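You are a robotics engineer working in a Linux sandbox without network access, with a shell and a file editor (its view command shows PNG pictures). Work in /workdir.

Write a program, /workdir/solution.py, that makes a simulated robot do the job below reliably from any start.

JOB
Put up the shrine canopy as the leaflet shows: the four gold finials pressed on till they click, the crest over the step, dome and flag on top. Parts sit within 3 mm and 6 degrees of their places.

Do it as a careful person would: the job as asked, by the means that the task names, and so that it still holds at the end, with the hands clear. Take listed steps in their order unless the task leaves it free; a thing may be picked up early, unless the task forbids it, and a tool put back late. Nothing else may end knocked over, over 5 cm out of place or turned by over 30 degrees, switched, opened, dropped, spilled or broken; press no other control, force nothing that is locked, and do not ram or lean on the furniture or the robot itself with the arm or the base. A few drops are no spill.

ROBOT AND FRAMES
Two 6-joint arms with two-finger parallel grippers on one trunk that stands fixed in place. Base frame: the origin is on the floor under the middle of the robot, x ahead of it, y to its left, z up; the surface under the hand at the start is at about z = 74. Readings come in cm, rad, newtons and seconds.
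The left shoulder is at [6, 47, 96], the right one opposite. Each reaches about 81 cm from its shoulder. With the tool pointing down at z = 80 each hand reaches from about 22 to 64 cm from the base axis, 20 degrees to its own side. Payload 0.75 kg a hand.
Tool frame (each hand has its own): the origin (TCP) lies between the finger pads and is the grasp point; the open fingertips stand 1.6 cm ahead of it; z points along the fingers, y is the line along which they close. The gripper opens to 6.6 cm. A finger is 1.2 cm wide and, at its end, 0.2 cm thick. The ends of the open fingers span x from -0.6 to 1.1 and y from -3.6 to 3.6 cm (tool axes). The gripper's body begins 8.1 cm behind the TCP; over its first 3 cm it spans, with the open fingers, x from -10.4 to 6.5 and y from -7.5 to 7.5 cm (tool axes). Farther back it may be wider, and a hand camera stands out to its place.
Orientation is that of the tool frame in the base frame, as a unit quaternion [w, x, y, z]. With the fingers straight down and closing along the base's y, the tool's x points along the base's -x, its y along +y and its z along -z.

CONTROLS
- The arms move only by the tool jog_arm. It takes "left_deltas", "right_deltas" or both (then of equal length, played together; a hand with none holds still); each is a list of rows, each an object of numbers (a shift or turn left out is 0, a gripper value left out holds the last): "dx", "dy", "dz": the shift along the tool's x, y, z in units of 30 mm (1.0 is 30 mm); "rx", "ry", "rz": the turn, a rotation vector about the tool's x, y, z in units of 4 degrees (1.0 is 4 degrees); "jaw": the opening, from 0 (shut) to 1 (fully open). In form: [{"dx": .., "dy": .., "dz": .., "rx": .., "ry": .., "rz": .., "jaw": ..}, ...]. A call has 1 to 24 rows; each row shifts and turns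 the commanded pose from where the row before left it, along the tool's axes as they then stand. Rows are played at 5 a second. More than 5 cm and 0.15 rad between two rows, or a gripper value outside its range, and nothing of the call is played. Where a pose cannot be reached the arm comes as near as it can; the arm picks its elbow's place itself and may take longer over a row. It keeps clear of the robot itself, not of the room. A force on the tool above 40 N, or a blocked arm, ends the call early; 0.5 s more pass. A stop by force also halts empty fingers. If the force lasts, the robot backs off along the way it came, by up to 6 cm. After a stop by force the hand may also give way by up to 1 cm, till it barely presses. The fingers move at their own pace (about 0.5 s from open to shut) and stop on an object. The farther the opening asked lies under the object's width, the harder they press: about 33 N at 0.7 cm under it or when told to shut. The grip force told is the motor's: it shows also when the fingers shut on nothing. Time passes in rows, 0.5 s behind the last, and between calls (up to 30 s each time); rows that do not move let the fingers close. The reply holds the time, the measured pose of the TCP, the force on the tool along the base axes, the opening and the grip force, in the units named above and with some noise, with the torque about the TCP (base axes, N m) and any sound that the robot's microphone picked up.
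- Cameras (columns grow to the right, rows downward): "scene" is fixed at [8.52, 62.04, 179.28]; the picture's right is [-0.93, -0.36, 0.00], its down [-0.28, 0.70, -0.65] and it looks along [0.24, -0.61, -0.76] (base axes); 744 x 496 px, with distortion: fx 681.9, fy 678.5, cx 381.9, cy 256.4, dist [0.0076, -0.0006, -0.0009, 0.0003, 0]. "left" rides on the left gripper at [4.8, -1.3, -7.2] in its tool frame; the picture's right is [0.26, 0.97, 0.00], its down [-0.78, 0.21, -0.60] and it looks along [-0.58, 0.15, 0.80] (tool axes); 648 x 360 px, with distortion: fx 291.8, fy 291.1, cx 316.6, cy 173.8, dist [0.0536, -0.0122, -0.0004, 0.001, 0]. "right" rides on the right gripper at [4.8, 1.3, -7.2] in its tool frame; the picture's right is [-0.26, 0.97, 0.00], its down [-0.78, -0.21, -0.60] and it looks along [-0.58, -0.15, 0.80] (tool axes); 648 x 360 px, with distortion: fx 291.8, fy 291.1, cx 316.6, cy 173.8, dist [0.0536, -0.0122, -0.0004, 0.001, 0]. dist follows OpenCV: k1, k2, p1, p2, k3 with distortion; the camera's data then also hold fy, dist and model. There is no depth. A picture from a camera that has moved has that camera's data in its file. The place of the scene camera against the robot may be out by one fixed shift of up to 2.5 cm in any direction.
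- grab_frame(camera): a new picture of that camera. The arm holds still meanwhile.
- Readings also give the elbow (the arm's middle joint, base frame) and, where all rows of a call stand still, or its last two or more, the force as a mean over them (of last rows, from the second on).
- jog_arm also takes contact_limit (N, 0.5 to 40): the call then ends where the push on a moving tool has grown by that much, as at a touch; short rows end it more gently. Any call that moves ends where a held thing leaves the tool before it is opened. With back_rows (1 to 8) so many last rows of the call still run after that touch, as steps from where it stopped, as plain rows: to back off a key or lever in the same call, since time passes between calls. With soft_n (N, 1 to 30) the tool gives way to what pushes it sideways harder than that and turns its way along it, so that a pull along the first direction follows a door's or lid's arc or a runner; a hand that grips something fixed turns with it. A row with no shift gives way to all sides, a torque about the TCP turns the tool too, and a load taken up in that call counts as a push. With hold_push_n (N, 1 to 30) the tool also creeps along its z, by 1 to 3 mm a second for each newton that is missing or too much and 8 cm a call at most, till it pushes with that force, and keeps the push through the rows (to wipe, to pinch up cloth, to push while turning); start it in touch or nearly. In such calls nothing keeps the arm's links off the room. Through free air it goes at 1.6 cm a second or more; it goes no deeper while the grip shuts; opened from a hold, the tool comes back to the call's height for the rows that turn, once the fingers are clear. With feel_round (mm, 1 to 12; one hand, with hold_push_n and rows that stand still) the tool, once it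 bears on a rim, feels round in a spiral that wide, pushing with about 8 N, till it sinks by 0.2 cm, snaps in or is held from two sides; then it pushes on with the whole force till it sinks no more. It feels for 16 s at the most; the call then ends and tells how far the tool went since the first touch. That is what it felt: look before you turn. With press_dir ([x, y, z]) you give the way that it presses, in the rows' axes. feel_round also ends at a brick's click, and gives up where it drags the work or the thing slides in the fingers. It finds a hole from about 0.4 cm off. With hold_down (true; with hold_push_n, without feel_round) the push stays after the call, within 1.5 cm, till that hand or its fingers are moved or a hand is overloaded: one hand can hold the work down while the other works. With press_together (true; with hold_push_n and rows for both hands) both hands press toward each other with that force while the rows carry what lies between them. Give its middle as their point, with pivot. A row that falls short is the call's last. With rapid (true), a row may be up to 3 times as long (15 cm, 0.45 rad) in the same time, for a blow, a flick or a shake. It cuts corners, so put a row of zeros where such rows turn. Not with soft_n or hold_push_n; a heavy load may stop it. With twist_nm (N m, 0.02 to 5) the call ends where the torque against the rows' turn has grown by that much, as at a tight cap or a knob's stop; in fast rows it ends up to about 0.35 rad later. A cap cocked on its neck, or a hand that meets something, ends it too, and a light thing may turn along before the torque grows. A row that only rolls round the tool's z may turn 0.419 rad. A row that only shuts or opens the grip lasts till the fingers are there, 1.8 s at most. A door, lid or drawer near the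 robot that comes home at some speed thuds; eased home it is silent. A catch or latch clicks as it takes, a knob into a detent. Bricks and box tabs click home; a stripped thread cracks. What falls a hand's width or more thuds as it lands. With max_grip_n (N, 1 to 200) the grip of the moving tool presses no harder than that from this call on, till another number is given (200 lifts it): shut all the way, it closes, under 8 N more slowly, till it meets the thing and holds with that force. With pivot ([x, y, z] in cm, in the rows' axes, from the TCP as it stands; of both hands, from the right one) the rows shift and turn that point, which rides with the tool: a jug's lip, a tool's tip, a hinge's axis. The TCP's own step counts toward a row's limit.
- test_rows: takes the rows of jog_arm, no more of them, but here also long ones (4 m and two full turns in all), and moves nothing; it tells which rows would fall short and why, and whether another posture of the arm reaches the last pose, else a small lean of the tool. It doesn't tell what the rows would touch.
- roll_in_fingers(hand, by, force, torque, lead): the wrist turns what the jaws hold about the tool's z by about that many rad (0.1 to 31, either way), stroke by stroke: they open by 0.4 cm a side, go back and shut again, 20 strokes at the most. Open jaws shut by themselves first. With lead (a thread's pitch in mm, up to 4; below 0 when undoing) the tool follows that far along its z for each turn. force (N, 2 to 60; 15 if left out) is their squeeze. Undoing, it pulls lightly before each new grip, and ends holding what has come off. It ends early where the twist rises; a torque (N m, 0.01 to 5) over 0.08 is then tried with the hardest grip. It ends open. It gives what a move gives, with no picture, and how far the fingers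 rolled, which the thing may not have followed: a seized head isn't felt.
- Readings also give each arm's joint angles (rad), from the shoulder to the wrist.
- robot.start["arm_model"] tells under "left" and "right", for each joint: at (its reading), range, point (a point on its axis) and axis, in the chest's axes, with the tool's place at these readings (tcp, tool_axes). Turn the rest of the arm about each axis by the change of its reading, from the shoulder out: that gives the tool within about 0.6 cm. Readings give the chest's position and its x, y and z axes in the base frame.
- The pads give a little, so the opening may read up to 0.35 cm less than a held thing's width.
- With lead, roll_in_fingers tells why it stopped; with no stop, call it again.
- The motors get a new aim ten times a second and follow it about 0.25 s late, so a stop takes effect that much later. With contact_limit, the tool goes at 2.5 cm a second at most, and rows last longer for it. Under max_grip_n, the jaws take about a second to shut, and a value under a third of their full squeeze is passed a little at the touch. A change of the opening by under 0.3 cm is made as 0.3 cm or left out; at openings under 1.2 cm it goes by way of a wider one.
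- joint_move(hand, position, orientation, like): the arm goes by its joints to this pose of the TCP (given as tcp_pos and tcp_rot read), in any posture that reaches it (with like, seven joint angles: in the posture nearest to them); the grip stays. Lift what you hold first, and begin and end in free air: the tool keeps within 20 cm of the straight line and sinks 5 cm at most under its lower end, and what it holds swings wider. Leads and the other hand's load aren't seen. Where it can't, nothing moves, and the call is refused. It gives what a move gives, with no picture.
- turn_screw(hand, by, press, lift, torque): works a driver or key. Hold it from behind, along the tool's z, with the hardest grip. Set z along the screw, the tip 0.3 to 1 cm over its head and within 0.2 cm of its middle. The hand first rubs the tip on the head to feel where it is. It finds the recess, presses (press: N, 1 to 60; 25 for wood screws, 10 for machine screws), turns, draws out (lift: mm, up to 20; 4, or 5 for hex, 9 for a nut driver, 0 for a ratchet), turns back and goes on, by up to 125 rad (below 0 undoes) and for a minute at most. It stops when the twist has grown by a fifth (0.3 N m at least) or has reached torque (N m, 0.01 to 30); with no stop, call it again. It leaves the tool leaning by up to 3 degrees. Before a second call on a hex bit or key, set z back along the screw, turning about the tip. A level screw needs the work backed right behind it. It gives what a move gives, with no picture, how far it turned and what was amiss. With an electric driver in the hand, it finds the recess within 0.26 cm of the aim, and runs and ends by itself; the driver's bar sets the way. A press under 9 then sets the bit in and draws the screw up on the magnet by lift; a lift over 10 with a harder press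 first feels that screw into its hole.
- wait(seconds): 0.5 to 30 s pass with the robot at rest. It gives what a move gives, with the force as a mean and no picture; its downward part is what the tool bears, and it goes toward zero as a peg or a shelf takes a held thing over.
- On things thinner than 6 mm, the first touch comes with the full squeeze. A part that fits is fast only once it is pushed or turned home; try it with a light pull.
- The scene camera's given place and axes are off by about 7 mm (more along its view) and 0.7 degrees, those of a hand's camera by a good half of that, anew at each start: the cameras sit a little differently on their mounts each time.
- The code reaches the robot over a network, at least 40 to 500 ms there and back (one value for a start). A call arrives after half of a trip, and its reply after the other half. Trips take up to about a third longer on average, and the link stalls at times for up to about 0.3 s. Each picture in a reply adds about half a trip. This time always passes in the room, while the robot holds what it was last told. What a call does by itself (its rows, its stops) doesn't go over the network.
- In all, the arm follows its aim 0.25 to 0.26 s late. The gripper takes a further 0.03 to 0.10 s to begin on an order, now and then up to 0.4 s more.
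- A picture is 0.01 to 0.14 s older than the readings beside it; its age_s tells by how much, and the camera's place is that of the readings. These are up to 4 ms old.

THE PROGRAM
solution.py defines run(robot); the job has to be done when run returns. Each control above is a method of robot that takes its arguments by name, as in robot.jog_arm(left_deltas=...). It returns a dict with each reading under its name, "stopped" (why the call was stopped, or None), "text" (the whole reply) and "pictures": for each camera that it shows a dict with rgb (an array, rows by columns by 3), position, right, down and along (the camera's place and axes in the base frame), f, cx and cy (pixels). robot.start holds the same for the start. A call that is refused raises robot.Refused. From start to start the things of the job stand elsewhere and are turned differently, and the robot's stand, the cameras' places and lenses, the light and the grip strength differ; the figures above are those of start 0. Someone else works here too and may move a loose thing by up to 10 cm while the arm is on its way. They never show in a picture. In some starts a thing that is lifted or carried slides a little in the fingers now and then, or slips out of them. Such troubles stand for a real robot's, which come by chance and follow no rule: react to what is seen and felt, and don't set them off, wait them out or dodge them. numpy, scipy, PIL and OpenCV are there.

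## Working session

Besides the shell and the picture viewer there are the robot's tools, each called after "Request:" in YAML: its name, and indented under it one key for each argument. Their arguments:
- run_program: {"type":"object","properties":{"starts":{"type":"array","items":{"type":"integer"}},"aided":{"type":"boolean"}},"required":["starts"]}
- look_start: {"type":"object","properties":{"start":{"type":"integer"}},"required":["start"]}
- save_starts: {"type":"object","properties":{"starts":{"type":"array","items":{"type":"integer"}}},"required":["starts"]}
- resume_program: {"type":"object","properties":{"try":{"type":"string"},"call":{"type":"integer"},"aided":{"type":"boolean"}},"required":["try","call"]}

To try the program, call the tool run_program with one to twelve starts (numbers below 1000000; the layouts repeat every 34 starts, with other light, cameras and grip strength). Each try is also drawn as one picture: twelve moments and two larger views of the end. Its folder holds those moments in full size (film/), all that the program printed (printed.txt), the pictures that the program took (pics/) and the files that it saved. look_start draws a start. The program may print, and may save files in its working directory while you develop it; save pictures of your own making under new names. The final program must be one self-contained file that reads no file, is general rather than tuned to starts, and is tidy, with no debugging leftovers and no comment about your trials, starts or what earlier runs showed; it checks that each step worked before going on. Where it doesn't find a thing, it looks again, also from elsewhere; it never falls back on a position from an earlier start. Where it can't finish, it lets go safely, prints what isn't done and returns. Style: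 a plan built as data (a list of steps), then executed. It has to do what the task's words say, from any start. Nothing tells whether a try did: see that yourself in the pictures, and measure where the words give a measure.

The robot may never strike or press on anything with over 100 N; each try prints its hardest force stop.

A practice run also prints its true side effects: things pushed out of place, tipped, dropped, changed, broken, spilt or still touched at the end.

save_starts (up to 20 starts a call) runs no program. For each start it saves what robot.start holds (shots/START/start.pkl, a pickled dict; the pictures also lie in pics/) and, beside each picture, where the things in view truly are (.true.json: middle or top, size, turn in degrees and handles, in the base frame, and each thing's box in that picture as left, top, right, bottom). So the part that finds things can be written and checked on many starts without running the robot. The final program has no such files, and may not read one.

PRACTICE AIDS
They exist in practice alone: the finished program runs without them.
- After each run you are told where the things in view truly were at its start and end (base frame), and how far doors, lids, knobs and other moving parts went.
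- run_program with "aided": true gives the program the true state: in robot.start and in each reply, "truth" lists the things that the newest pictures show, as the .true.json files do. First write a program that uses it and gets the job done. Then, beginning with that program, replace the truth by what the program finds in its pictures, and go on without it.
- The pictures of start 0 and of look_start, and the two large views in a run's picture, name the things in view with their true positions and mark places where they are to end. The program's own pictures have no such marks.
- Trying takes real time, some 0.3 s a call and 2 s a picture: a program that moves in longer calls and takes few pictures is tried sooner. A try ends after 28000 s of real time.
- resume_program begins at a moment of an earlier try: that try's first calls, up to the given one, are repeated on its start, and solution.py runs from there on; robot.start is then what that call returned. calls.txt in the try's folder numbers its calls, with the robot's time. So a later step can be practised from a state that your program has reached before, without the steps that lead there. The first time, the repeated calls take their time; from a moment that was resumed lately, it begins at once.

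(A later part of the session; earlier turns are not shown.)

```bash
cd /workdir && cat src/40_world.py src/50_room.py
```

```text
# ---------------------------------------------------------------- the model of the table

def spread(xy, z, lean, yaw):
    """Standard deviations of a pose; the two angles are in degrees."""
    return np.array([xy, xy, z, lean * DEG, lean * DEG, yaw * DEG])


JOINT_SPREAD = np.array([1.0, 1.0, 1.2, 2.0, 2.5, 2.5]) * DEG
MOUNT_SPREAD = spread(0.35, 0.35, 0.35, 0.35)
WOBBLE_SPREAD = spread(0.07, 0.07, 0.12, 0.12)
MODEL_SPREAD = spread(0.012, 0.015, 0.1, 0.1)
SEATED = spread(0.04, 0.03, 0.5, 0.6)
ON_TABLE = spread(0.3, 0.03, 0.1, 1.5)
PUSHED = spread(1.5, 0.01, 0.01, 6)
SLID = np.array([0.5, 0.05, 0.6, 2 * DEG, 9 * DEG, 2 * DEG])
SLID_FLAT = SLID * (1, 0.3, 1, 0.15, 1, 0.15)
NOWHERE = shift(0, 0, -1000)


@dataclass(eq=False)
class Thing:
    """A body in the model. Its pose is relative to its parent: a thing, a hand or None.

    A part that is known to sit in its place in the shrine has that place as its seat.
    A finial that has snapped home is fast.
    """
    name: str
    pose: np.ndarray
    parent: object
    index: int
    seat: np.ndarray = None
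    last_seen: np.ndarray = None
    fast: bool = False

    @property
    def shape(self):
        return SHAPES[self.name]

    @property
    def state(self):
        return slice(self.index, self.index + 6)

    @property
    def root(self):
        return self.parent.root if isinstance(self.parent, Thing) else self

    @property
    def lost(self):
        return self.root.pose[2, 3] < -500

    @property
    def slide(self):
        """How far it may have moved unnoticed: on the table, or in the fingers, which keep a plate flat."""
        return PUSHED if self.parent is None else SLID_FLAT if self.name in PLATES else SLID

    def edge_on(self, hand):
        """Whether it is a plate in this hand, whose camera then cannot tell if it slides."""
        return self.name in PLATES and self.parent == hand


class World:
    """Kalman filter over the arms' errors and the poses of all things.

    An arm's errors are its joint offsets, its camera's mount, and a small wobble of the
    tool that holds only near the posture in which it was measured.
    """

    def __init__(self, start):
        self.joints, self.gap = {}, {}
        self.read(start)
        self.lens = {h: Lens(start["pictures"][h], forward(h, self.joints[h])) for h in HANDS}
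        self.errors = {h: np.zeros((3, 6)) for h in HANDS}
        self.measured_at = dict(self.joints)
        self.cov = np.diag(np.tile(np.r_[JOINT_SPREAD, MOUNT_SPREAD, WOBBLE_SPREAD], 2) ** 2)
        self.things = []
        for name, parts in KIT.items():
            holder = self.add(name, NOWHERE, None)
            for part, x, y in parts:
                self.add(part, shift(x, y, TRAY_TOP), holder)

    def read(self, reply):
        """Take over a reply's readings; the tool's pose is read finer than the joints."""
        for hand in HANDS:
            joints = np.delete(reply[f"{hand}_joint angles"], 2)
            tool = shift(reply[f"{hand}_tcp_pos"])
            tool[:3, :3] = Rotation.from_quat(np.roll(reply[f"{hand}_tcp_rot"], -1)).as_matrix()
            self.joints[hand] = self.refine(hand, joints, tool)
            self.gap[hand] = reply[f"{hand}_finger_gap"]

    @staticmethod
    def refine(hand, joints, tool):
        weight = 1 / spread(0.012, 0.012, 0.04, 0.04)
        matrix = np.vstack([jacobian(hand, joints) * weight[:, None], np.eye(6) / 0.0006])
        miss = to_twist(inv(forward(hand, joints)) @ tool) * weight
        return joints + np.linalg.lstsq(matrix, np.r_[miss, np.zeros(6)], rcond=None)[0]

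    # -- poses

    def wobble_kept(self, hand):
        return np.exp(-norm(self.joints[hand] - self.measured_at[hand]) / 0.5)

    def tool(self, hand):
        offsets, _, wobble = self.errors[hand]
        return forward(hand, self.joints[hand] + offsets) @ from_twist(wobble * self.wobble_kept(hand))

    def mount(self, hand):
        return self.lens[hand].mount @ from_twist(self.errors[hand][1])

    def camera(self, hand):
        return self.tool(hand) @ self.mount(hand)

    def pose(self, frame):
        if isinstance(frame, Thing):
            return self.pose(frame.parent) @ frame.pose
        return np.eye(4) if frame is None else self.tool(frame)

    def motion(self, frame):
        """Twist of a thing or tool, in the base frame, for each number of the state."""
        if isinstance(frame, Thing):
            matrix = self.motion(frame.parent)
            matrix[:, frame.state] = adjoint(self.pose(frame))
            return matrix
        matrix = np.zeros((6, len(self.cov)))
        if frame is not None:
            at, outer = 18 * HANDS.index(frame), adjoint(self.tool(frame))
            matrix[:, at:at + 6] = outer @ jacobian(frame, self.joints[frame] + self.errors[frame][0])
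            matrix[:, at + 12:at + 18] = outer
        return matrix

    def doubt(self, thing, other, point=(0, 0, 0)):
        """Standard deviations, in the thing's axes, of one of its points against another frame."""
        matrix = adjoint(inv(self.pose(thing) @ shift(point))) @ (self.motion(thing) - self.motion(other))
        return np.sqrt(np.diag(matrix @ self.cov @ matrix.T))

    def named(self, name):
        return next(thing for thing in self.things if thing.name == name)

    def trays_x(self):
        return np.mean([self.named(name).pose[0, 3] for name in BOARDS[:2]])

    def blind(self):
        return any(self.named(name).lost for name in BOARDS)

    def family(self, frame):
        """A thing, or what a hand holds, with all that stands on it."""
        members = [frame] if isinstance(frame, Thing) else []
        return members + [m for thing in self.things if thing.parent == frame for m in self.family(thing)]

    def robot_shapes(self, hand):
        return arm_shapes(links(hand, self.joints[hand] + self.errors[hand][0]) + [self.tool(hand)], self.gap[hand])

    def placed(self, things):
        return [(thing.shape, self.pose(thing)) for thing in things if not thing.lost]

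    # -- changes

    def add(self, name, pose, parent):
        thing = Thing(name, pose, parent, len(self.cov))
        self.cov = np.pad(self.cov, (0, 6))
        self.things.append(thing)
        self.put(thing, pose, parent, SEATED)
        return thing

    def lose(self, thing):
        thing.last_seen = self.pose(thing)[:2, 3]
        self.put(thing, NOWHERE, None, SEATED)

    def put(self, thing, pose, parent, sigma):
        """Give the thing a new pose, and forget the old one."""
        thing.pose, thing.parent, thing.seat = pose, parent, None
        self.cov[thing.state] = self.cov[:, thing.state] = 0
        self.loosen(thing, sigma)

    def loosen(self, thing, sigma):
        """The thing may have moved by so much in its parent's axes; in a hand, about the TCP, where the flag also rolls."""
        matrix = adjoint(inv(thing.pose) @ shift(thing.pose[:3, 3] * (thing.parent not in HANDS)))
        self.cov[thing.state, thing.state] += matrix @ np.diag(sigma ** 2) @ matrix.T
        if thing.name == "flag" and thing.parent in HANDS:
            self.cov[thing.index + 5, thing.index + 5] += sigma[4] ** 2

    def settle_wobble(self):
        for k, hand in enumerate(HANDS):
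            kept, part = self.wobble_kept(hand), slice(18 * k + 12, 18 * k + 18)
            self.errors[hand][2] *= kept
            self.cov[part] *= kept
            self.cov[:, part] *= kept
            self.cov[part, part] += np.diag((1.01 - kept ** 2) * WOBBLE_SPREAD ** 2)
            self.measured_at[hand] = self.joints[hand]

    def snapshot(self):
        return {h: e.copy() for h, e in self.errors.items()}, {t: t.pose for t in self.things}, self.cov.copy()

    def restore(self, snapshot, change=None):
        errors, poses, cov = snapshot
        self.cov = cov.copy()
        change = np.zeros(len(cov)) if change is None else change
        for k, hand in enumerate(HANDS):
            self.errors[hand] = errors[hand] + change[18 * k:18 * k + 18].reshape(3, 6)
        for thing, pose in poses.items():
            thing.pose = pose @ from_twist(change[thing.state])

    # -- measuring

    def in_camera(self, hand, things):
        """The things, and after them the robot, as shapes in the camera's frame."""
        back = inv(self.camera(hand))
        placed = self.placed(things) + self.robot_shapes(hand)[:2] + self.robot_shapes(OTHER[hand])
        return [(shape, back @ pose) for shape, pose in placed]

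    def in_sight(self, hand):
        """The things that a camera may see, and how each moves against it with the state."""
        camera, at = self.camera(hand), 18 * HANDS.index(hand)
        middles = [apply(inv(camera) @ self.pose(t), [t.shape.middle])[0] for t in self.things]
        things = [t for t, m in zip(self.things, middles)
                  if not t.lost and (m[2] * np.array([1.2, 0.7]) + 1.6 * t.shape.radius > np.abs(m[:2])).all()]
        eye = self.motion(hand)
        eye[:, at + 6:at + 12] = adjoint(camera)
        return things, [adjoint(inv(self.pose(t))) @ (self.motion(t) - eye) for t in things]

    def update(self, view):
        """Fit the model to a fresh picture. What has moved on the table or in a hand is sought nearby."""
        self.settle_wobble()
        prior = self.snapshot()
        seen = self.fit_most(view)
        for thing in self.things:
            matched, expected = self.tally(seen, thing)
            if thing.root is thing and not thing.edge_on(view.hand) and expected >= 12 and matched < 0.65 * expected:
                fitted = self.snapshot()
                self.restore(prior)
                self.loosen(thing, thing.slide)
                loose, again = self.snapshot(), self.fit_most(view)
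                better, of = self.tally(again, thing)
                if better > max(matched + 0.2 * expected, 0.6 * of, 14):
                    prior, seen = loose, again
                else:
                    self.restore(fitted)
        return seen

    def tally(self, seen, thing):
        return np.sum([seen.get(member, (0, 0)) for member in self.family(thing)], 0)

    def fit_most(self, view):
        """Fit, leaving out what doesn't match; returns (edge points matched, expected) for each thing."""
        prior, left_out = self.snapshot(), {}
        for _ in range(3):
            self.restore(prior)
            seen = self.fit(view, prior, left_out)
            wrong = {t: n for t, n in seen.items() if n[1] >= 8 and n[0] < 0.3 * n[1]}
            if not wrong:
                break
            left_out.update(wrong)
        return {**seen, **left_out}

    def align(self, view, things, maps, left_out):
        """A first change of the state, by colours alone, where edges may be far from their places."""
        placed = self.in_camera(view.hand, things)
        edges = visible_edges(view.lens, placed, len(things))
        pixels, normals, moves = edges.drawn(view.lens, placed)
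        values, vectors = np.linalg.eigh(self.cov)
        root = vectors * np.sqrt(np.abs(values))
        moves = moves @ (np.array(maps) @ root)[edges.owners]
        counted = np.array([thing not in left_out for thing in things])[edges.owners]
        unsure = np.nonzero(counted & (norm(moves, axis=(1, 2)) > 3))[0]
        if len(unsure) < 10:
            return np.zeros(len(root))
        some = unsure[::1 + len(unsure) // 250]
        return root @ view.search(pixels[some], normals[some], edges.sides[some], moves[some], 700)[0]

    def fit(self, view, prior, left_out):
        """Iterated Kalman update from the edges in a picture."""
        lens, cov = view.lens, prior[2]
        things, maps = self.in_sight(view.hand)
        if not things:
            return {}
        change, seen, drawn, limit = self.align(view, things, maps, left_out), {}, None, 9.0
        self.restore(prior, change)
        while True:
            placed = self.in_camera(view.hand, things)
            where = lens.project(apply(np.array([pose for _, pose in placed]), [(0, 0, 0), (0, 0, 5), (4, 0, 0)]))
            if drawn is None or np.abs(where - drawn)[:len(things)].max() > 2.5:
                edges, drawn = visible_edges(lens, placed, len(things)), where
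            if not len(edges.owners):
                return seen
            pixels, normals, moves = edges.drawn(lens, placed)
            rows = np.einsum("ni,nij->nj", normals, moves)
            doubts = np.array([m @ cov @ m.T for m in maps])[edges.owners]
            reach = np.minimum(2 + 2.5 * np.sqrt(np.abs(np.einsum("ni,nij,nj->n", rows, doubts, rows))), limit)
            offsets = view.find_edges(pixels, normals, edges.sides, reach)
            found, offsets = np.isfinite(offsets), np.nan_to_num(offsets)
            groups = [(k, np.nonzero(edges.owners == k)[0]) for k, t in enumerate(things) if t not in left_out]
            misses, before = offsets.copy(), change
            for scale in (2.0, 4.0, 5.0):
                weights = found / (np.maximum(0.5, reach / scale) ** 2 + misses ** 2)
                info, pull = np.zeros_like(cov), np.zeros(len(cov))
                for k, mine in groups:
                    own = rows[mine].T * weights[mine] @ rows[mine]
                    soften = maps[k].T @ inv(np.eye(6) + own * MODEL_SPREAD ** 2)
                    info += soften @ own @ maps[k]
                    pull += soften @ (rows[mine].T @ (weights * offsets)[mine] + own @ maps[k] @ before)
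                after = np.linalg.solve(np.eye(len(cov)) + cov @ info, cov)
                change = after @ pull
                steps = np.array([m @ (change - before) for m in maps])
                misses = offsets - (rows * steps[edges.owners]).sum(1)
            self.restore(prior, change)
            self.cov = (after + after.T) / 2
            seen = {things[k]: (int((found & (np.abs(misses) < 1.2))[mine].sum()), len(mine)) for k, mine in groups}
            if limit <= 2.5:
                return seen
            limit = max(2.5, 0.62 * reach.max())

    def foresee(self, hand, joints, thing, other, point):
        """The doubt that would be left after a picture from another posture."""
        kept, now, measured_at = self.snapshot(), self.joints[hand], dict(self.measured_at)
        self.joints[hand] = joints - self.errors[hand][0]
        self.settle_wobble()
        things, maps = self.in_sight(hand)
        if thing in things:
            placed, info = self.in_camera(hand, things), np.zeros_like(self.cov)
            edges = visible_edges(self.lens[hand], placed, len(things))
            rows = np.einsum("ni,nij->nj", *edges.drawn(self.lens[hand], placed)[1:])
            for k, matrix in enumerate(maps):
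                own = rows[edges.owners == k].T @ rows[edges.owners == k]
                info += matrix.T @ inv(np.eye(6) + own * MODEL_SPREAD ** 2) @ own @ matrix
            self.cov = np.linalg.solve(np.eye(len(info)) + self.cov @ info, self.cov)
        doubt = self.doubt(thing, other, point)
        self.joints[hand], self.measured_at = now, measured_at
        self.restore(kept)
        return doubt


# ---------------------------------------------------------------- free room and paths

def fill(piece, radius, across, deep, layers):
    """Balls along the faces of a four-sided piece, in layers given as shares of its height."""
    balls = []
    for share in layers:
        low, _, high, _ = piece.lower + share * (piece.upper - piece.lower)
        size = min(radius, 0.55 * (high - low)[:2].min() + 0.05)
        inset = np.minimum(0.85 * size, (high - low) / 2)
        balls += [[*(low + inset + (high - low - 2 * inset) * (x, y, 0)), size]
                  for x, y in product(np.linspace(0, 1, across), np.linspace(0, 1, deep))]
    return np.array(balls)


FINGER_BALLS = np.vstack([fill(FINGER[0], 1.4, 3, 1, (0.03, 0.14, 0.27, 0.44, 0.65, 0.9)), fill(FINGER[1], 1.4, 3, 1, (0.45,))])
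PALM_BALLS = np.vstack([fill(piece, *grid) for piece, grid in zip(PALM.pieces, (
    (0.7, 4, 7, (0.24, 0.76)), (1.5, 3, 2, (0.25, 0.75)), (2.5, 2, 2, (0.1, 0.35, 0.6, 0.85)), (1.4, 2, 2, (0.5,))))])
ARM_BALLS = np.array([(0, 0, -z, 3.4) for z in range(2, 32, 5)], float)
# With the elbow straighter than this, the joints' friction reads as a large force on the tool.
STRETCHED = 0.8


def carried(balls, pose):
    centres = apply(pose, balls[:, :3])
    return np.concatenate([centres, np.broadcast_to(balls[:, 3:], centres.shape[:-1] + (1,))], -1)


def hand_balls(gaps):
    """Balls that fill the palm, and the fingers at one or more openings."""
    finger = np.vstack([FINGER_BALLS + (0, gap / 2, 0, 0) for gap in np.atleast_1d(gaps)])
    return np.vstack([finger, finger * (1, -1, 1, 1), PALM_BALLS])


def shape_balls(shape):
    cells = np.round(shape.points / max(1.0, shape.radius / 6)).astype(int)
    points = shape.points[np.unique(cells, axis=0, return_index=True)[1]]
    return np.c_[points, np.full(len(points), 0.3)]


def spare_turn(joints):
    return np.minimum(joints - JOINT_LOW, JOINT_HIGH - joints).min(-1)


def solve(hand, tools, near=None):
    """Joint angles for tool poses, and how awkward they are (infinite if out of reach)."""
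    options, costs = [], []
    for flip in (False, True):
        joints, reach = inverse(hand, tools, flip)
        spare = spare_turn(joints)
        cost = (0.25 * joints[..., 3] ** 2 + 6 * np.maximum(0, 0.5 - np.abs(joints[..., 4])) + 0.05 * joints[..., 5] ** 2
                + 0.05 * np.maximum(0, 7 - reach) ** 2 + 5 * np.maximum(0, 0.25 - spare))
        if near is not None:
            cost = np.abs(joints - near).sum(-1)
        options.append(joints)
        costs.append(np.where((reach > (0.9 if near is None else 0.2)) & (spare > (0.07 if near is None else 0)), cost, np.inf))
    return np.where((costs[0] <= costs[1])[..., None], *options), np.minimum(*costs)


def strain(hand, tools):
    """The risk that tool poses turn out to be beyond the arm's reach or a joint's range."""
    return 2.5 * np.maximum(0, 2.5 - inverse(hand, tools)[1]) + 40 * np.maximum(0, 0.17 - spare_turn(solve(hand, tools)[0]))


class Room:
    """The free room for one arm, with what it holds, among the table and some shapes."""

    def __init__(self, hand, placed, gaps, load=()):
        self.hand, self.scene = hand, Scene(placed, hulls=True)
        self.balls = np.vstack([hand_balls(gaps)] + [carried(shape_balls(shape), pose) for shape, pose in load])

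    def at(self, joints, limit=2.5):
        frames = links(self.hand, joints)
        balls = np.concatenate([carried(self.balls, frames[-1]), carried(ARM_BALLS, frames[3])], -2)
        return np.minimum(self.scene.room(balls, limit), (balls[..., 2] - balls[..., 3]).min(-1) - TABLE + 0.25)

    def passes(self, start, goal, margin, ends):
        """Whether the joint-linear move keeps a margin; it may be less close to tight ends."""
        count = int(np.abs(goal - start) @ (45, 45, 35, 15, 22, 10) / 1.6) + 2
        joints = start + np.linspace(0, 1, count)[:, None] * (goal - start)
        need = np.full(count, margin)
        for end, room in ends:
            need = np.minimum(need, room - 0.15 + 0.15 * np.abs(joints - end) @ (15, 15, 12, 5, 7, 3))
        return all((self.at(joints[part]) >= need[part]).all() for part in (slice(2, None, 5), slice(None)) if len(joints[part]))

    def path(self, start, goal):
        """Postures, up to the goal, between which joint-linear moves are free."""
        ends = list(zip((start, goal), self.at(np.array([start, goal]))))
        lifts = shift([(0, 0, 5), (0, 0, 10), (0, 0, 16)])
        around = shift([step for step in product((-5, 0, 5), (-5, 0, 5), (1.5, 6)) if any(step[:2])])
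        nearby = []
        for end, room in ends:
            tool = forward(self.hand, end)
            inward = shift(unit(SHOULDER[self.hand] - tool[:3, 3]) * (7, 7, 0))
            tools = [lifts @ tool, lifts @ inward @ tool, lifts @ tool @ shift(0, 0, -7)] + [around @ tool] * int(room < 2)
            joints, apart = solve(self.hand, np.concatenate(tools), end)
            nearby.append(joints[apart < 2.5])
        share = RNG.uniform(0, 1, (40, 1))
        middle = start + share * (goal - start) + RNG.normal((0, -0.4, -0.1, 0, 0, 0), (0.3, 0.3, 0.3, 0.3, 0.4, 0.5), (40, 6))
        vias = np.clip(np.vstack(nearby + [middle]), JOINT_LOW + 0.05, JOINT_HIGH - 0.05)
        vias = vias[vias[:, 2] > min(STRETCHED, start[2], goal[2]) - 0.02]
        nodes = np.vstack([start, goal, vias[self.at(vias) > 1.0]])
        for margin in (1.8, 0.8):
            lengths = np.abs(nodes[:, None] - nodes) @ (3, 3, 2, 1, 1, 0.5) + 0.5
            free = set()
            for _ in range(150):
                distance, before = dijkstra(np.where(np.isfinite(lengths), lengths, 0), indices=1, return_predecessors=True)
                if np.isinf(distance[0]):
                    break
                route = [0]
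                while route[-1] != 1:
                    route.append(before[route[-1]])
                for a, b in zip(route, route[1:]):
                    if (a, b) not in free and not self.passes(nodes[a], nodes[b], margin, ends):
                        lengths[a, b] = lengths[b, a] = np.inf
                        break
                    free.add((a, b))
                else:
                    return nodes[route[1:]]
        raise NoWay(f"no free way for the {self.hand} arm")
```

```bash
cd /workdir && cat src/60_rig.py src/65_scout.py
```

```text
# ---------------------------------------------------------------- moving the arms

DOWN = np.diag([-1.0, 1.0, -1.0, 1.0])
HOME = {hand: inverse(hand, shift(SHOULDER[hand] + (20, 0, 12)) @ DOWN)[0] for hand in HANDS}
BASES = [(Shape(box(-16, 9, -11, 11, -24, -13, ROBOT, "blank") + box(-6, 6, -6, 6, -13, 6, ROBOT, "blank")),
          shift(SHOULDER[hand])) for hand in HANDS] + [(Shape(box(0, 16.5, -47, 47, TABLE, 89.5, ROBOT, "blank")), np.eye(4))]
MASSES = ((1, 0.55 * UPPER_ARM, 0.8), (2, (0, 0, 12), 0.35), (3, (0, 0, -5), 0.45), (5, (0, 0, 8), 0.8))
COMPLIANCE = np.array([3.6, 3.8, 2.2, 10, 7, 20]) / 1000  # rad per N m
FULL_GAP = 6.6


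def friction_band(hand, joints):
    """Middle and half width of the band, beyond its aim, in which each joint comes to rest."""
    frames, torque = links(hand, joints), np.zeros(6)
    for link, centre, mass in MASSES:
        point = apply(frames[link], [centre])[0]
        for k in range(link + 1):
            torque[k] += np.cross(point - frames[k][:3, 3], (0, 0, -0.0981 * mass)) @ frames[k][:3, JOINT_AXES[k]]
    torque *= MIRROR[hand]
    middle = np.array([0, 2.5, 0, 0, 0, 0]) + torque * (0, 2.9, 1.5, 10, 9, 0)
    half = np.array([2.1, 8.6, 6.0, 2.5, 3.5, 2.0]) + np.abs(torque) * (0, 1.5, 0, 0, 0, 0)
    return middle / 1000, half / 1000


def wind_up(hand, joints, push):
    """How far the aim has to lie beyond each joint for the tool to push straight down with a force."""
    force = -push * forward(hand, joints)[2, :3]
    return COMPLIANCE * (force @ jacobian(hand, joints)[:3]) / 100


def rows_between(start, goal):
    """Rows for jog_arm, none of them longer than one of its units."""
    units = np.repeat([3.0, 4 * DEG], 3)
    count = int(norm(to_twist(inv(start) @ goal) / units)) + 1
    poses = [between(start, goal, k / count) for k in range(count + 1)]
    return [dict(zip(("dx", "dy", "dz", "rx", "ry", "rz"), (to_twist(inv(a) @ b) / units).tolist()))
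            for a, b in zip(poses, poses[1:])]


class Rig:
    """The robot's controls, in terms of true poses in the model."""

    def __init__(self, robot):
        self.robot, self.world = robot, World(robot.start)
        self.aim, self.reply = dict(self.world.joints), robot.start
        self.backdrop, self.snaps = shift(52, 0, TABLE), 0
        self.view, self.sights, self.vouched = None, [], None

    def call(self, control, **arguments):
        try:
            reply = getattr(self.robot, control)(**arguments)
        except self.robot.Refused as refusal:
            raise NoWay(f"{control} was refused: {refusal}") from None
        self.world.read(reply)
        self.reply = reply
        self.snaps += "snap" in str(reply.get("heard"))
        if reply["stopped"] or "out of reach" in reply["text"]:
            self.aim = dict(self.world.joints)
            raise Trouble(reply["stopped"] or "an arm fell short of its aim")

    def posture(self, hand):
        return self.world.joints[hand] + self.world.errors[hand][0]

    def held(self, hand):
        return next((thing for thing in self.world.things if thing.parent == hand), None)

    def obstacles(self, without):
        """All that is in the way but the arms and some things."""
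        world = self.world
        return (world.placed([t for t in world.things if t not in without]) + BASES + [(BACKDROP, self.backdrop)]
                + [(UNKNOWN, np.eye(4))] * world.blind())

    def room(self, hand, more=()):
        world, back = self.world, inv(self.world.tool(hand))
        load = [(shape, back @ pose) for shape, pose in world.placed(world.family(hand))]
        placed = self.obstacles(world.family(hand)) + world.robot_shapes(OTHER[hand]) + list(more)
        return Room(hand, placed, world.gap[hand], load)

    def aims(self, hand, postures):
        """Aims that lead through true postures, each after one that takes up the joints' slack."""
        aims, before, aim = [], self.world.joints[hand], self.aim[hand]
        for joints in np.asarray(postures) - self.world.errors[hand][0]:
            middle, half = friction_band(hand, joints)
            way = np.clip((joints - before) / 0.004, -1, 1)
            lead = way * half - middle + (1 - np.abs(way)) * np.clip(aim - before + middle, -half, half)
            aims.append((before + lead, joints + lead))
            before, aim = joints, joints + lead
        return aims

    def swing(self, hand, aim):
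        """Move by the joints. A move that is refused is made in halves, and at last by jogging."""
        tool = forward(hand, aim)
        try:
            self.call("joint_move", hand=hand, position=tool[:3, 3].tolist(), like=np.insert(aim, 2, 0).tolist(),
                      orientation=np.roll(Rotation.from_matrix(tool[:3, :3]).as_quat(), 1).tolist())
            self.aim[hand] = aim
        except NoWay:
            if np.abs(aim - self.aim[hand]).max() < 0.2:
                self.play(hand, [aim])
            else:
                self.swing(hand, (self.aim[hand] + aim) / 2)
                self.swing(hand, aim)

    def travel(self, hand, goal):
        """Go to a posture on a free path."""
        for posture in self.room(hand).path(self.posture(hand), goal):
            start = self.posture(hand)
            tools = forward(hand, np.array([start, (start + posture) / 2, posture]))[:, :3, 3]
            bulge = tools[1] - (tools[0] + tools[2]) / 2
            parts = 1 + int(max(norm(bulge) / 9, -bulge[2] / 2.5))
            for part in range(1, parts + 1):
                self.swing(hand, self.aims(hand, [start + (posture - start) * part / parts])[0][1])
        self.rest()

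    def park(self, hand):
        if np.abs(self.posture(hand) - HOME[hand]).max() > 0.15:
            self.travel(hand, HOME[hand])

    def rest(self):
        self.call("wait", seconds=0.5)

    def play(self, hand, aims, pause=1):
        """Jog through aims, and let the arm come to rest."""
        tools = forward(hand, np.array([self.aim[hand], *aims]))
        rows = [row for a, b in zip(tools, tools[1:]) for row in rows_between(a, b)] + [{}] * pause
        for first in range(0, len(rows), 24):
            self.call("jog_arm", **{f"{hand}_deltas": rows[first:first + 24]})
        self.aim[hand] = aims[-1]

    def relax(self, hand):
        """Take all push off the tool, and leave it where it is."""
        joints = self.world.joints[hand]
        self.play(hand, [joints - friction_band(hand, joints)[0]])

    def glide(self, hand, goal, step=1.0, pivot=(0, 0, 0), push=0):
        """Take the tool straight to a pose nearby, and push down there; a turn is about a point in its frame."""
        now, lever = self.world.tool(hand), shift(pivot)
        twist = to_twist(inv(now @ lever) @ goal @ lever)
        count = int(max(norm(twist[:3]), norm(twist[3:]) * 20) / step) + 1
        model = inv(now) @ forward(hand, self.posture(hand))
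        postures = [self.posture(hand)]
        for share in np.arange(1, count + 1) / count:
            joints, apart = solve(hand, now @ lever @ from_twist(share * twist) @ inv(lever) @ model, postures[-1])
            if apart > 1.2:
                raise Trouble(f"the {hand} arm cannot follow a straight line there")
            postures.append(joints)
        pairs = self.aims(hand, postures[1:])
        ramp = [pairs[-1][1] + wind_up(hand, postures[-1], force) for force in np.linspace(0, push, 1 + (push + 2) // 3)[1:]]
        self.play(hand, [pairs[0][0]] + [aim for _, aim in pairs] + ramp, 4 if push else 1)

    def push_on(self, hand):
        return self.reply[f"{hand}_contact_force"][2]

    def press(self, hand, goal, pushes):
        """Push down at a pose, harder each time, until a snap is heard; tell whether one was."""
        before = self.snaps
        with suppress(Trouble):
            for push in pushes:
                self.glide(hand, goal, push=push)
                log('      press', push, tail(self.reply), to_twist(inv(goal) @ self.world.tool(hand)) * (1, 1, 1, 57, 57, 57), self.reply[f"{hand}_contact_force"], self.world.gap[hand], true_near(goal))
                if self.snaps > before or self.push_on(hand) > 29 or self.world.tool(hand)[2, 3] < goal[2, 3] - 0.6:
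                    break
        self.relax(hand)
        return self.snaps > before

    def nudge(self, hand, step):
        """Shift the aim without turning it, which disturbs the arm least."""
        count = int(norm(step) / 0.4) + 1
        tools = shift(np.outer(np.arange(1, count + 1) / count, step)) @ forward(hand, self.aim[hand])
        aims, apart = solve(hand, tools, self.aim[hand])
        if apart.max() > 1.2:
            raise Trouble(f"the {hand} arm cannot reach on")
        self.play(hand, aims)

    def jaws(self, hand, gap):
        """Open or shut the fingers; after a stop on the way they are told again."""
        rows = {f"{hand}_deltas": [{"jaw": float(np.clip(gap / FULL_GAP, 0, 1))}, {}]}
        try:
            self.call("jog_arm", **rows)
        except Trouble:
            self.call("jog_arm", **rows)

    def look(self, *hands):
        """Take pictures and fit the model to them."""
        world, self.sights = self.world, []
        for hand in hands:
            self.view = View(hand, world.lens[hand], self.robot.grab_frame(camera=hand)["pictures"][hand]["rgb"])
            seen = world.update(self.view)
            for part in filter(None, map(self.held, HANDS)):
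                again = follow_in_grip(world, self.view, part, *world.tally(seen, part))
                if again: log('   followed', part.name, world.tally(seen, part), world.tally(again, part))
                seen.update(again)
            self.sights.append(seen)

    def shows(self, thing, enough=0.45):
        """Whether the fullest view of the last look bears out the thing's pose; None if it doesn't tell."""
        matched, expected = max((self.world.tally(seen, thing) for seen in self.sights), key=lambda tally: tally[1])
        if expected < 14 or 0.3 <= matched / expected <= enough:
            return None
        return bool(matched > enough * expected)

    def insist(self, *things):
        """Raise if the last look speaks against a thing, unless other views have just vouched for it."""
        for thing in things:
            if thing is not self.vouched and self.shows(thing) is False:
                raise Astray(thing)


# ---------------------------------------------------------------- looking round

class Scout(Rig):
    """Brings the cameras to where they are needed, and finds what is lost."""

    def __init__(self, robot):
        super().__init__(robot)
        self.visited, self.surveyed = {hand: [self.posture(hand)] for hand in HANDS}, False

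    def viewpoints(self, hand, target, distances, steepness=-1.0, work=()):
        """Postures that show a point from different sides, and how awkward each is.

        They leave room for the other arm to bring its tool to the poses in work.
        """
        mount = self.world.mount(hand)
        turns = np.array([turn(2, way * DEG) @ turn(1, -tilt * DEG) @ DOWN @ turn(2, roll * DEG) for way, tilt, roll
                          in product(range(0, 360, 20), range(0, 106, 15), (-90, -45, 0, 45, 90, 160, 200))])
        tools = np.concatenate([shift(target) @ turns @ shift(-apply(mount, [(0, -0.15 * d, d)])[0]) for d in distances])
        sight = (tools @ mount)[:, :3, 3] - target
        joints, cost = solve(hand, tools)
        cost += 0.15 * np.abs(joints - self.posture(hand)).sum(1) + 5 * (joints[:, 2] < STRETCHED + 0.1)
        cost += np.where(unit(sight)[:, 2] > steepness, 0, np.inf)
        order = np.argsort(cost)[:min(400, np.isfinite(cost).sum())]
        if len(order):
            other = [shape for joints in solve(OTHER[hand], np.reshape(work, (-1, 4, 4)))[0]
                     for shape in arm_shapes(links(OTHER[hand], joints), FULL_GAP)]
            order = order[self.room(hand, other).at(joints[order]) > 2.4]
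        cells = np.c_[heading(sight) // 0.7, unit(sight)[:, 2] // 0.3, norm(sight, axis=1) // 7][order]
        best = order[np.sort(np.unique(cells, axis=0, return_index=True)[1])]
        return joints[best], cost[best]

    def go_to_best(self, hand, postures, costs):
        for k in np.argsort(costs)[:3]:
            with suppress(NoWay):
                if norm(postures[k] - self.posture(hand)) > 0.01:
                    self.travel(hand, postures[k])
                return

    def watch(self, hand, thing, other, point=(0, 0, 0), stay=0.0, work=()):
        """Bring a camera to where it tells most about a point of a thing against another frame."""
        world = self.world
        target = apply(world.pose(thing), [(np.array(point) + thing.shape.middle) / 2])[0]
        postures, costs = self.viewpoints(hand, target, (16, 23, 32, 45), work=work)
        postures, costs = np.vstack([self.posture(hand), postures[:24]]), np.r_[0, costs[:24] + 1]
        costs += np.where(norm(postures - postures[0], axis=1) < 0.3, stay, 0)
        kept = world.snapshot()
        world.loosen(thing, spread(0.2, 0.2, 2, 2))
        weights = (1, 1, 0.5, 3, 3, 0 if thing.name in TURNED else 4)
        doubts = [norm(world.foresee(hand, joints, thing, other, point) * weights) for joints in postures]
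        world.restore(kept)
        self.go_to_best(hand, postures, np.log(doubts) + 0.06 * costs)

    def scan(self, hand, target, distance):
        """Look down on a point from a posture unlike the former ones, and seek there what is lost."""
        world = self.world
        self.park(OTHER[hand])
        postures, costs = self.viewpoints(hand, np.r_[target, TABLE], (distance, 1.25 * distance), 0.6)
        novelty = norm(postures[:, None] - self.visited[hand], axis=2).min(1)
        self.go_to_best(hand, postures, 0.5 * costs - np.minimum(novelty, 1.2))
        self.visited[hand].append(self.posture(hand))
        self.look(hand)
        for thing in world.things:
            if thing.parent is None and thing.lost and (thing.name in BOARDS or not world.blind()):
                locate(world, self.view, thing)

    def nearest_hand(self, point):
        free = [hand for hand in HANDS if not self.held(hand)]
        return min(free, key=lambda hand: norm(SHOULDER[hand][:2] - point[:2]))

    def relocate(self, thing):
        """Take another pose for a thing if that suits the last picture clearly better; tell whether one did."""
        world, seen = self.world, {}
        before, tally = world.snapshot(), world.tally(self.sights[-1], thing)
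        if thing.parent is None and thing.name not in BOARDS:
            world.put(thing, NOWHERE, None, SEATED)
            seen = locate(world, self.view, thing, max(20, 1.2 * worth_of(*tally) + 12))
            if not seen:
                world.restore(before)
        elif thing.name in PLAY and thing.parent not in HANDS:
            poses, sigma = PLAY[thing.name]
            seen = try_poses(world, self.view, thing, thing.pose @ poses, sigma, clearly_better(*tally))
        if seen: log('   relocated', thing.name, tally, world.tally(seen, thing), world.pose(thing)[:3, 3], lean_of(thing.pose) * 57)
        self.sights[-1].update(seen)
        return bool(seen)

    def confirm(self, thing):
        """Look at a thing from other sides; tell whether it is where the model has it."""
        hand, votes = self.nearest_hand(self.world.pose(thing)[:, 3]), []
        self.park(OTHER[hand])
        while len(votes) < 4 and votes.count(True) < 2 and votes.count(False) < 2:
            self.watch(hand, thing, hand, stay=np.inf)
            self.look(hand)
            votes = [None] * (len(votes) + 1) if self.relocate(thing) else votes + [self.shows(thing)]
        log('   confirm', thing.name, votes)
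        votes[-1] = self.shows(thing)
        return votes.count(True) >= max(1, votes.count(False))

    def find(self, thing):
        """Make sure of a thing; if need be search the table for it, first where it was last."""
        world, misses = self.world, 0
        while thing.lost or not self.confirm(thing):
            if not thing.lost:
                near = thing.last_seen
                world.lose(thing)
                thing.last_seen = near if misses else thing.last_seen
            middle = 46 if world.blind() else world.trays_x()
            targets = [np.array([middle + x, y]) for x in (-12, 10) for y in (-20, -45, 5, -65, 30)]
            if thing.last_seen is not None:
                targets = [thing.last_seen] * 3 + sorted(targets, key=lambda target: norm(target - thing.last_seen))
            if misses >= 2 * len(targets):
                raise Trouble(f"the {thing.name} is nowhere to be seen")
            target, misses = targets[misses % len(targets)], misses + 1
            self.scan(self.nearest_hand(target), target, 30)

    def survey(self):
        """Find all things; the views from many postures also tell the errors of the arms."""
        world = self.world
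        if self.surveyed:
            return
        for hand in HANDS:
            self.park(hand)
        for hand, y in (("left", 25), ("left", 0), ("right", -20), ("right", -45)):
            self.scan(hand, (46, y), 42)
        for name in BOARDS:
            if world.named(name).lost:
                self.find(world.named(name))
        self.backdrop = shift(world.trays_x() + 17, 0, TABLE)
        for hand, tray in zip(HANDS[::-1], BOARDS[1::-1]):
            for name in (tray, "plinth") * 3:
                self.scan(hand, world.named(name).pose[:2, 3] - RNG.uniform((0, -5), (12, 5)), 28)
                self.relocate(world.named(name))
                if self.shows(world.named(name)) is False:
                    self.find(world.named(name))
        for name in ("flag", "dome"):
            self.find(world.named(name))
            self.backdrop[0, 3] = max(self.backdrop[0, 3], world.named(name).pose[0, 3] + 8)
        roof = world.named("roof")  # It helps to tell how its tray is turned, but lies loose on it.
        world.put(roof, world.pose(roof), None, ON_TABLE)
        self.surveyed = True
```

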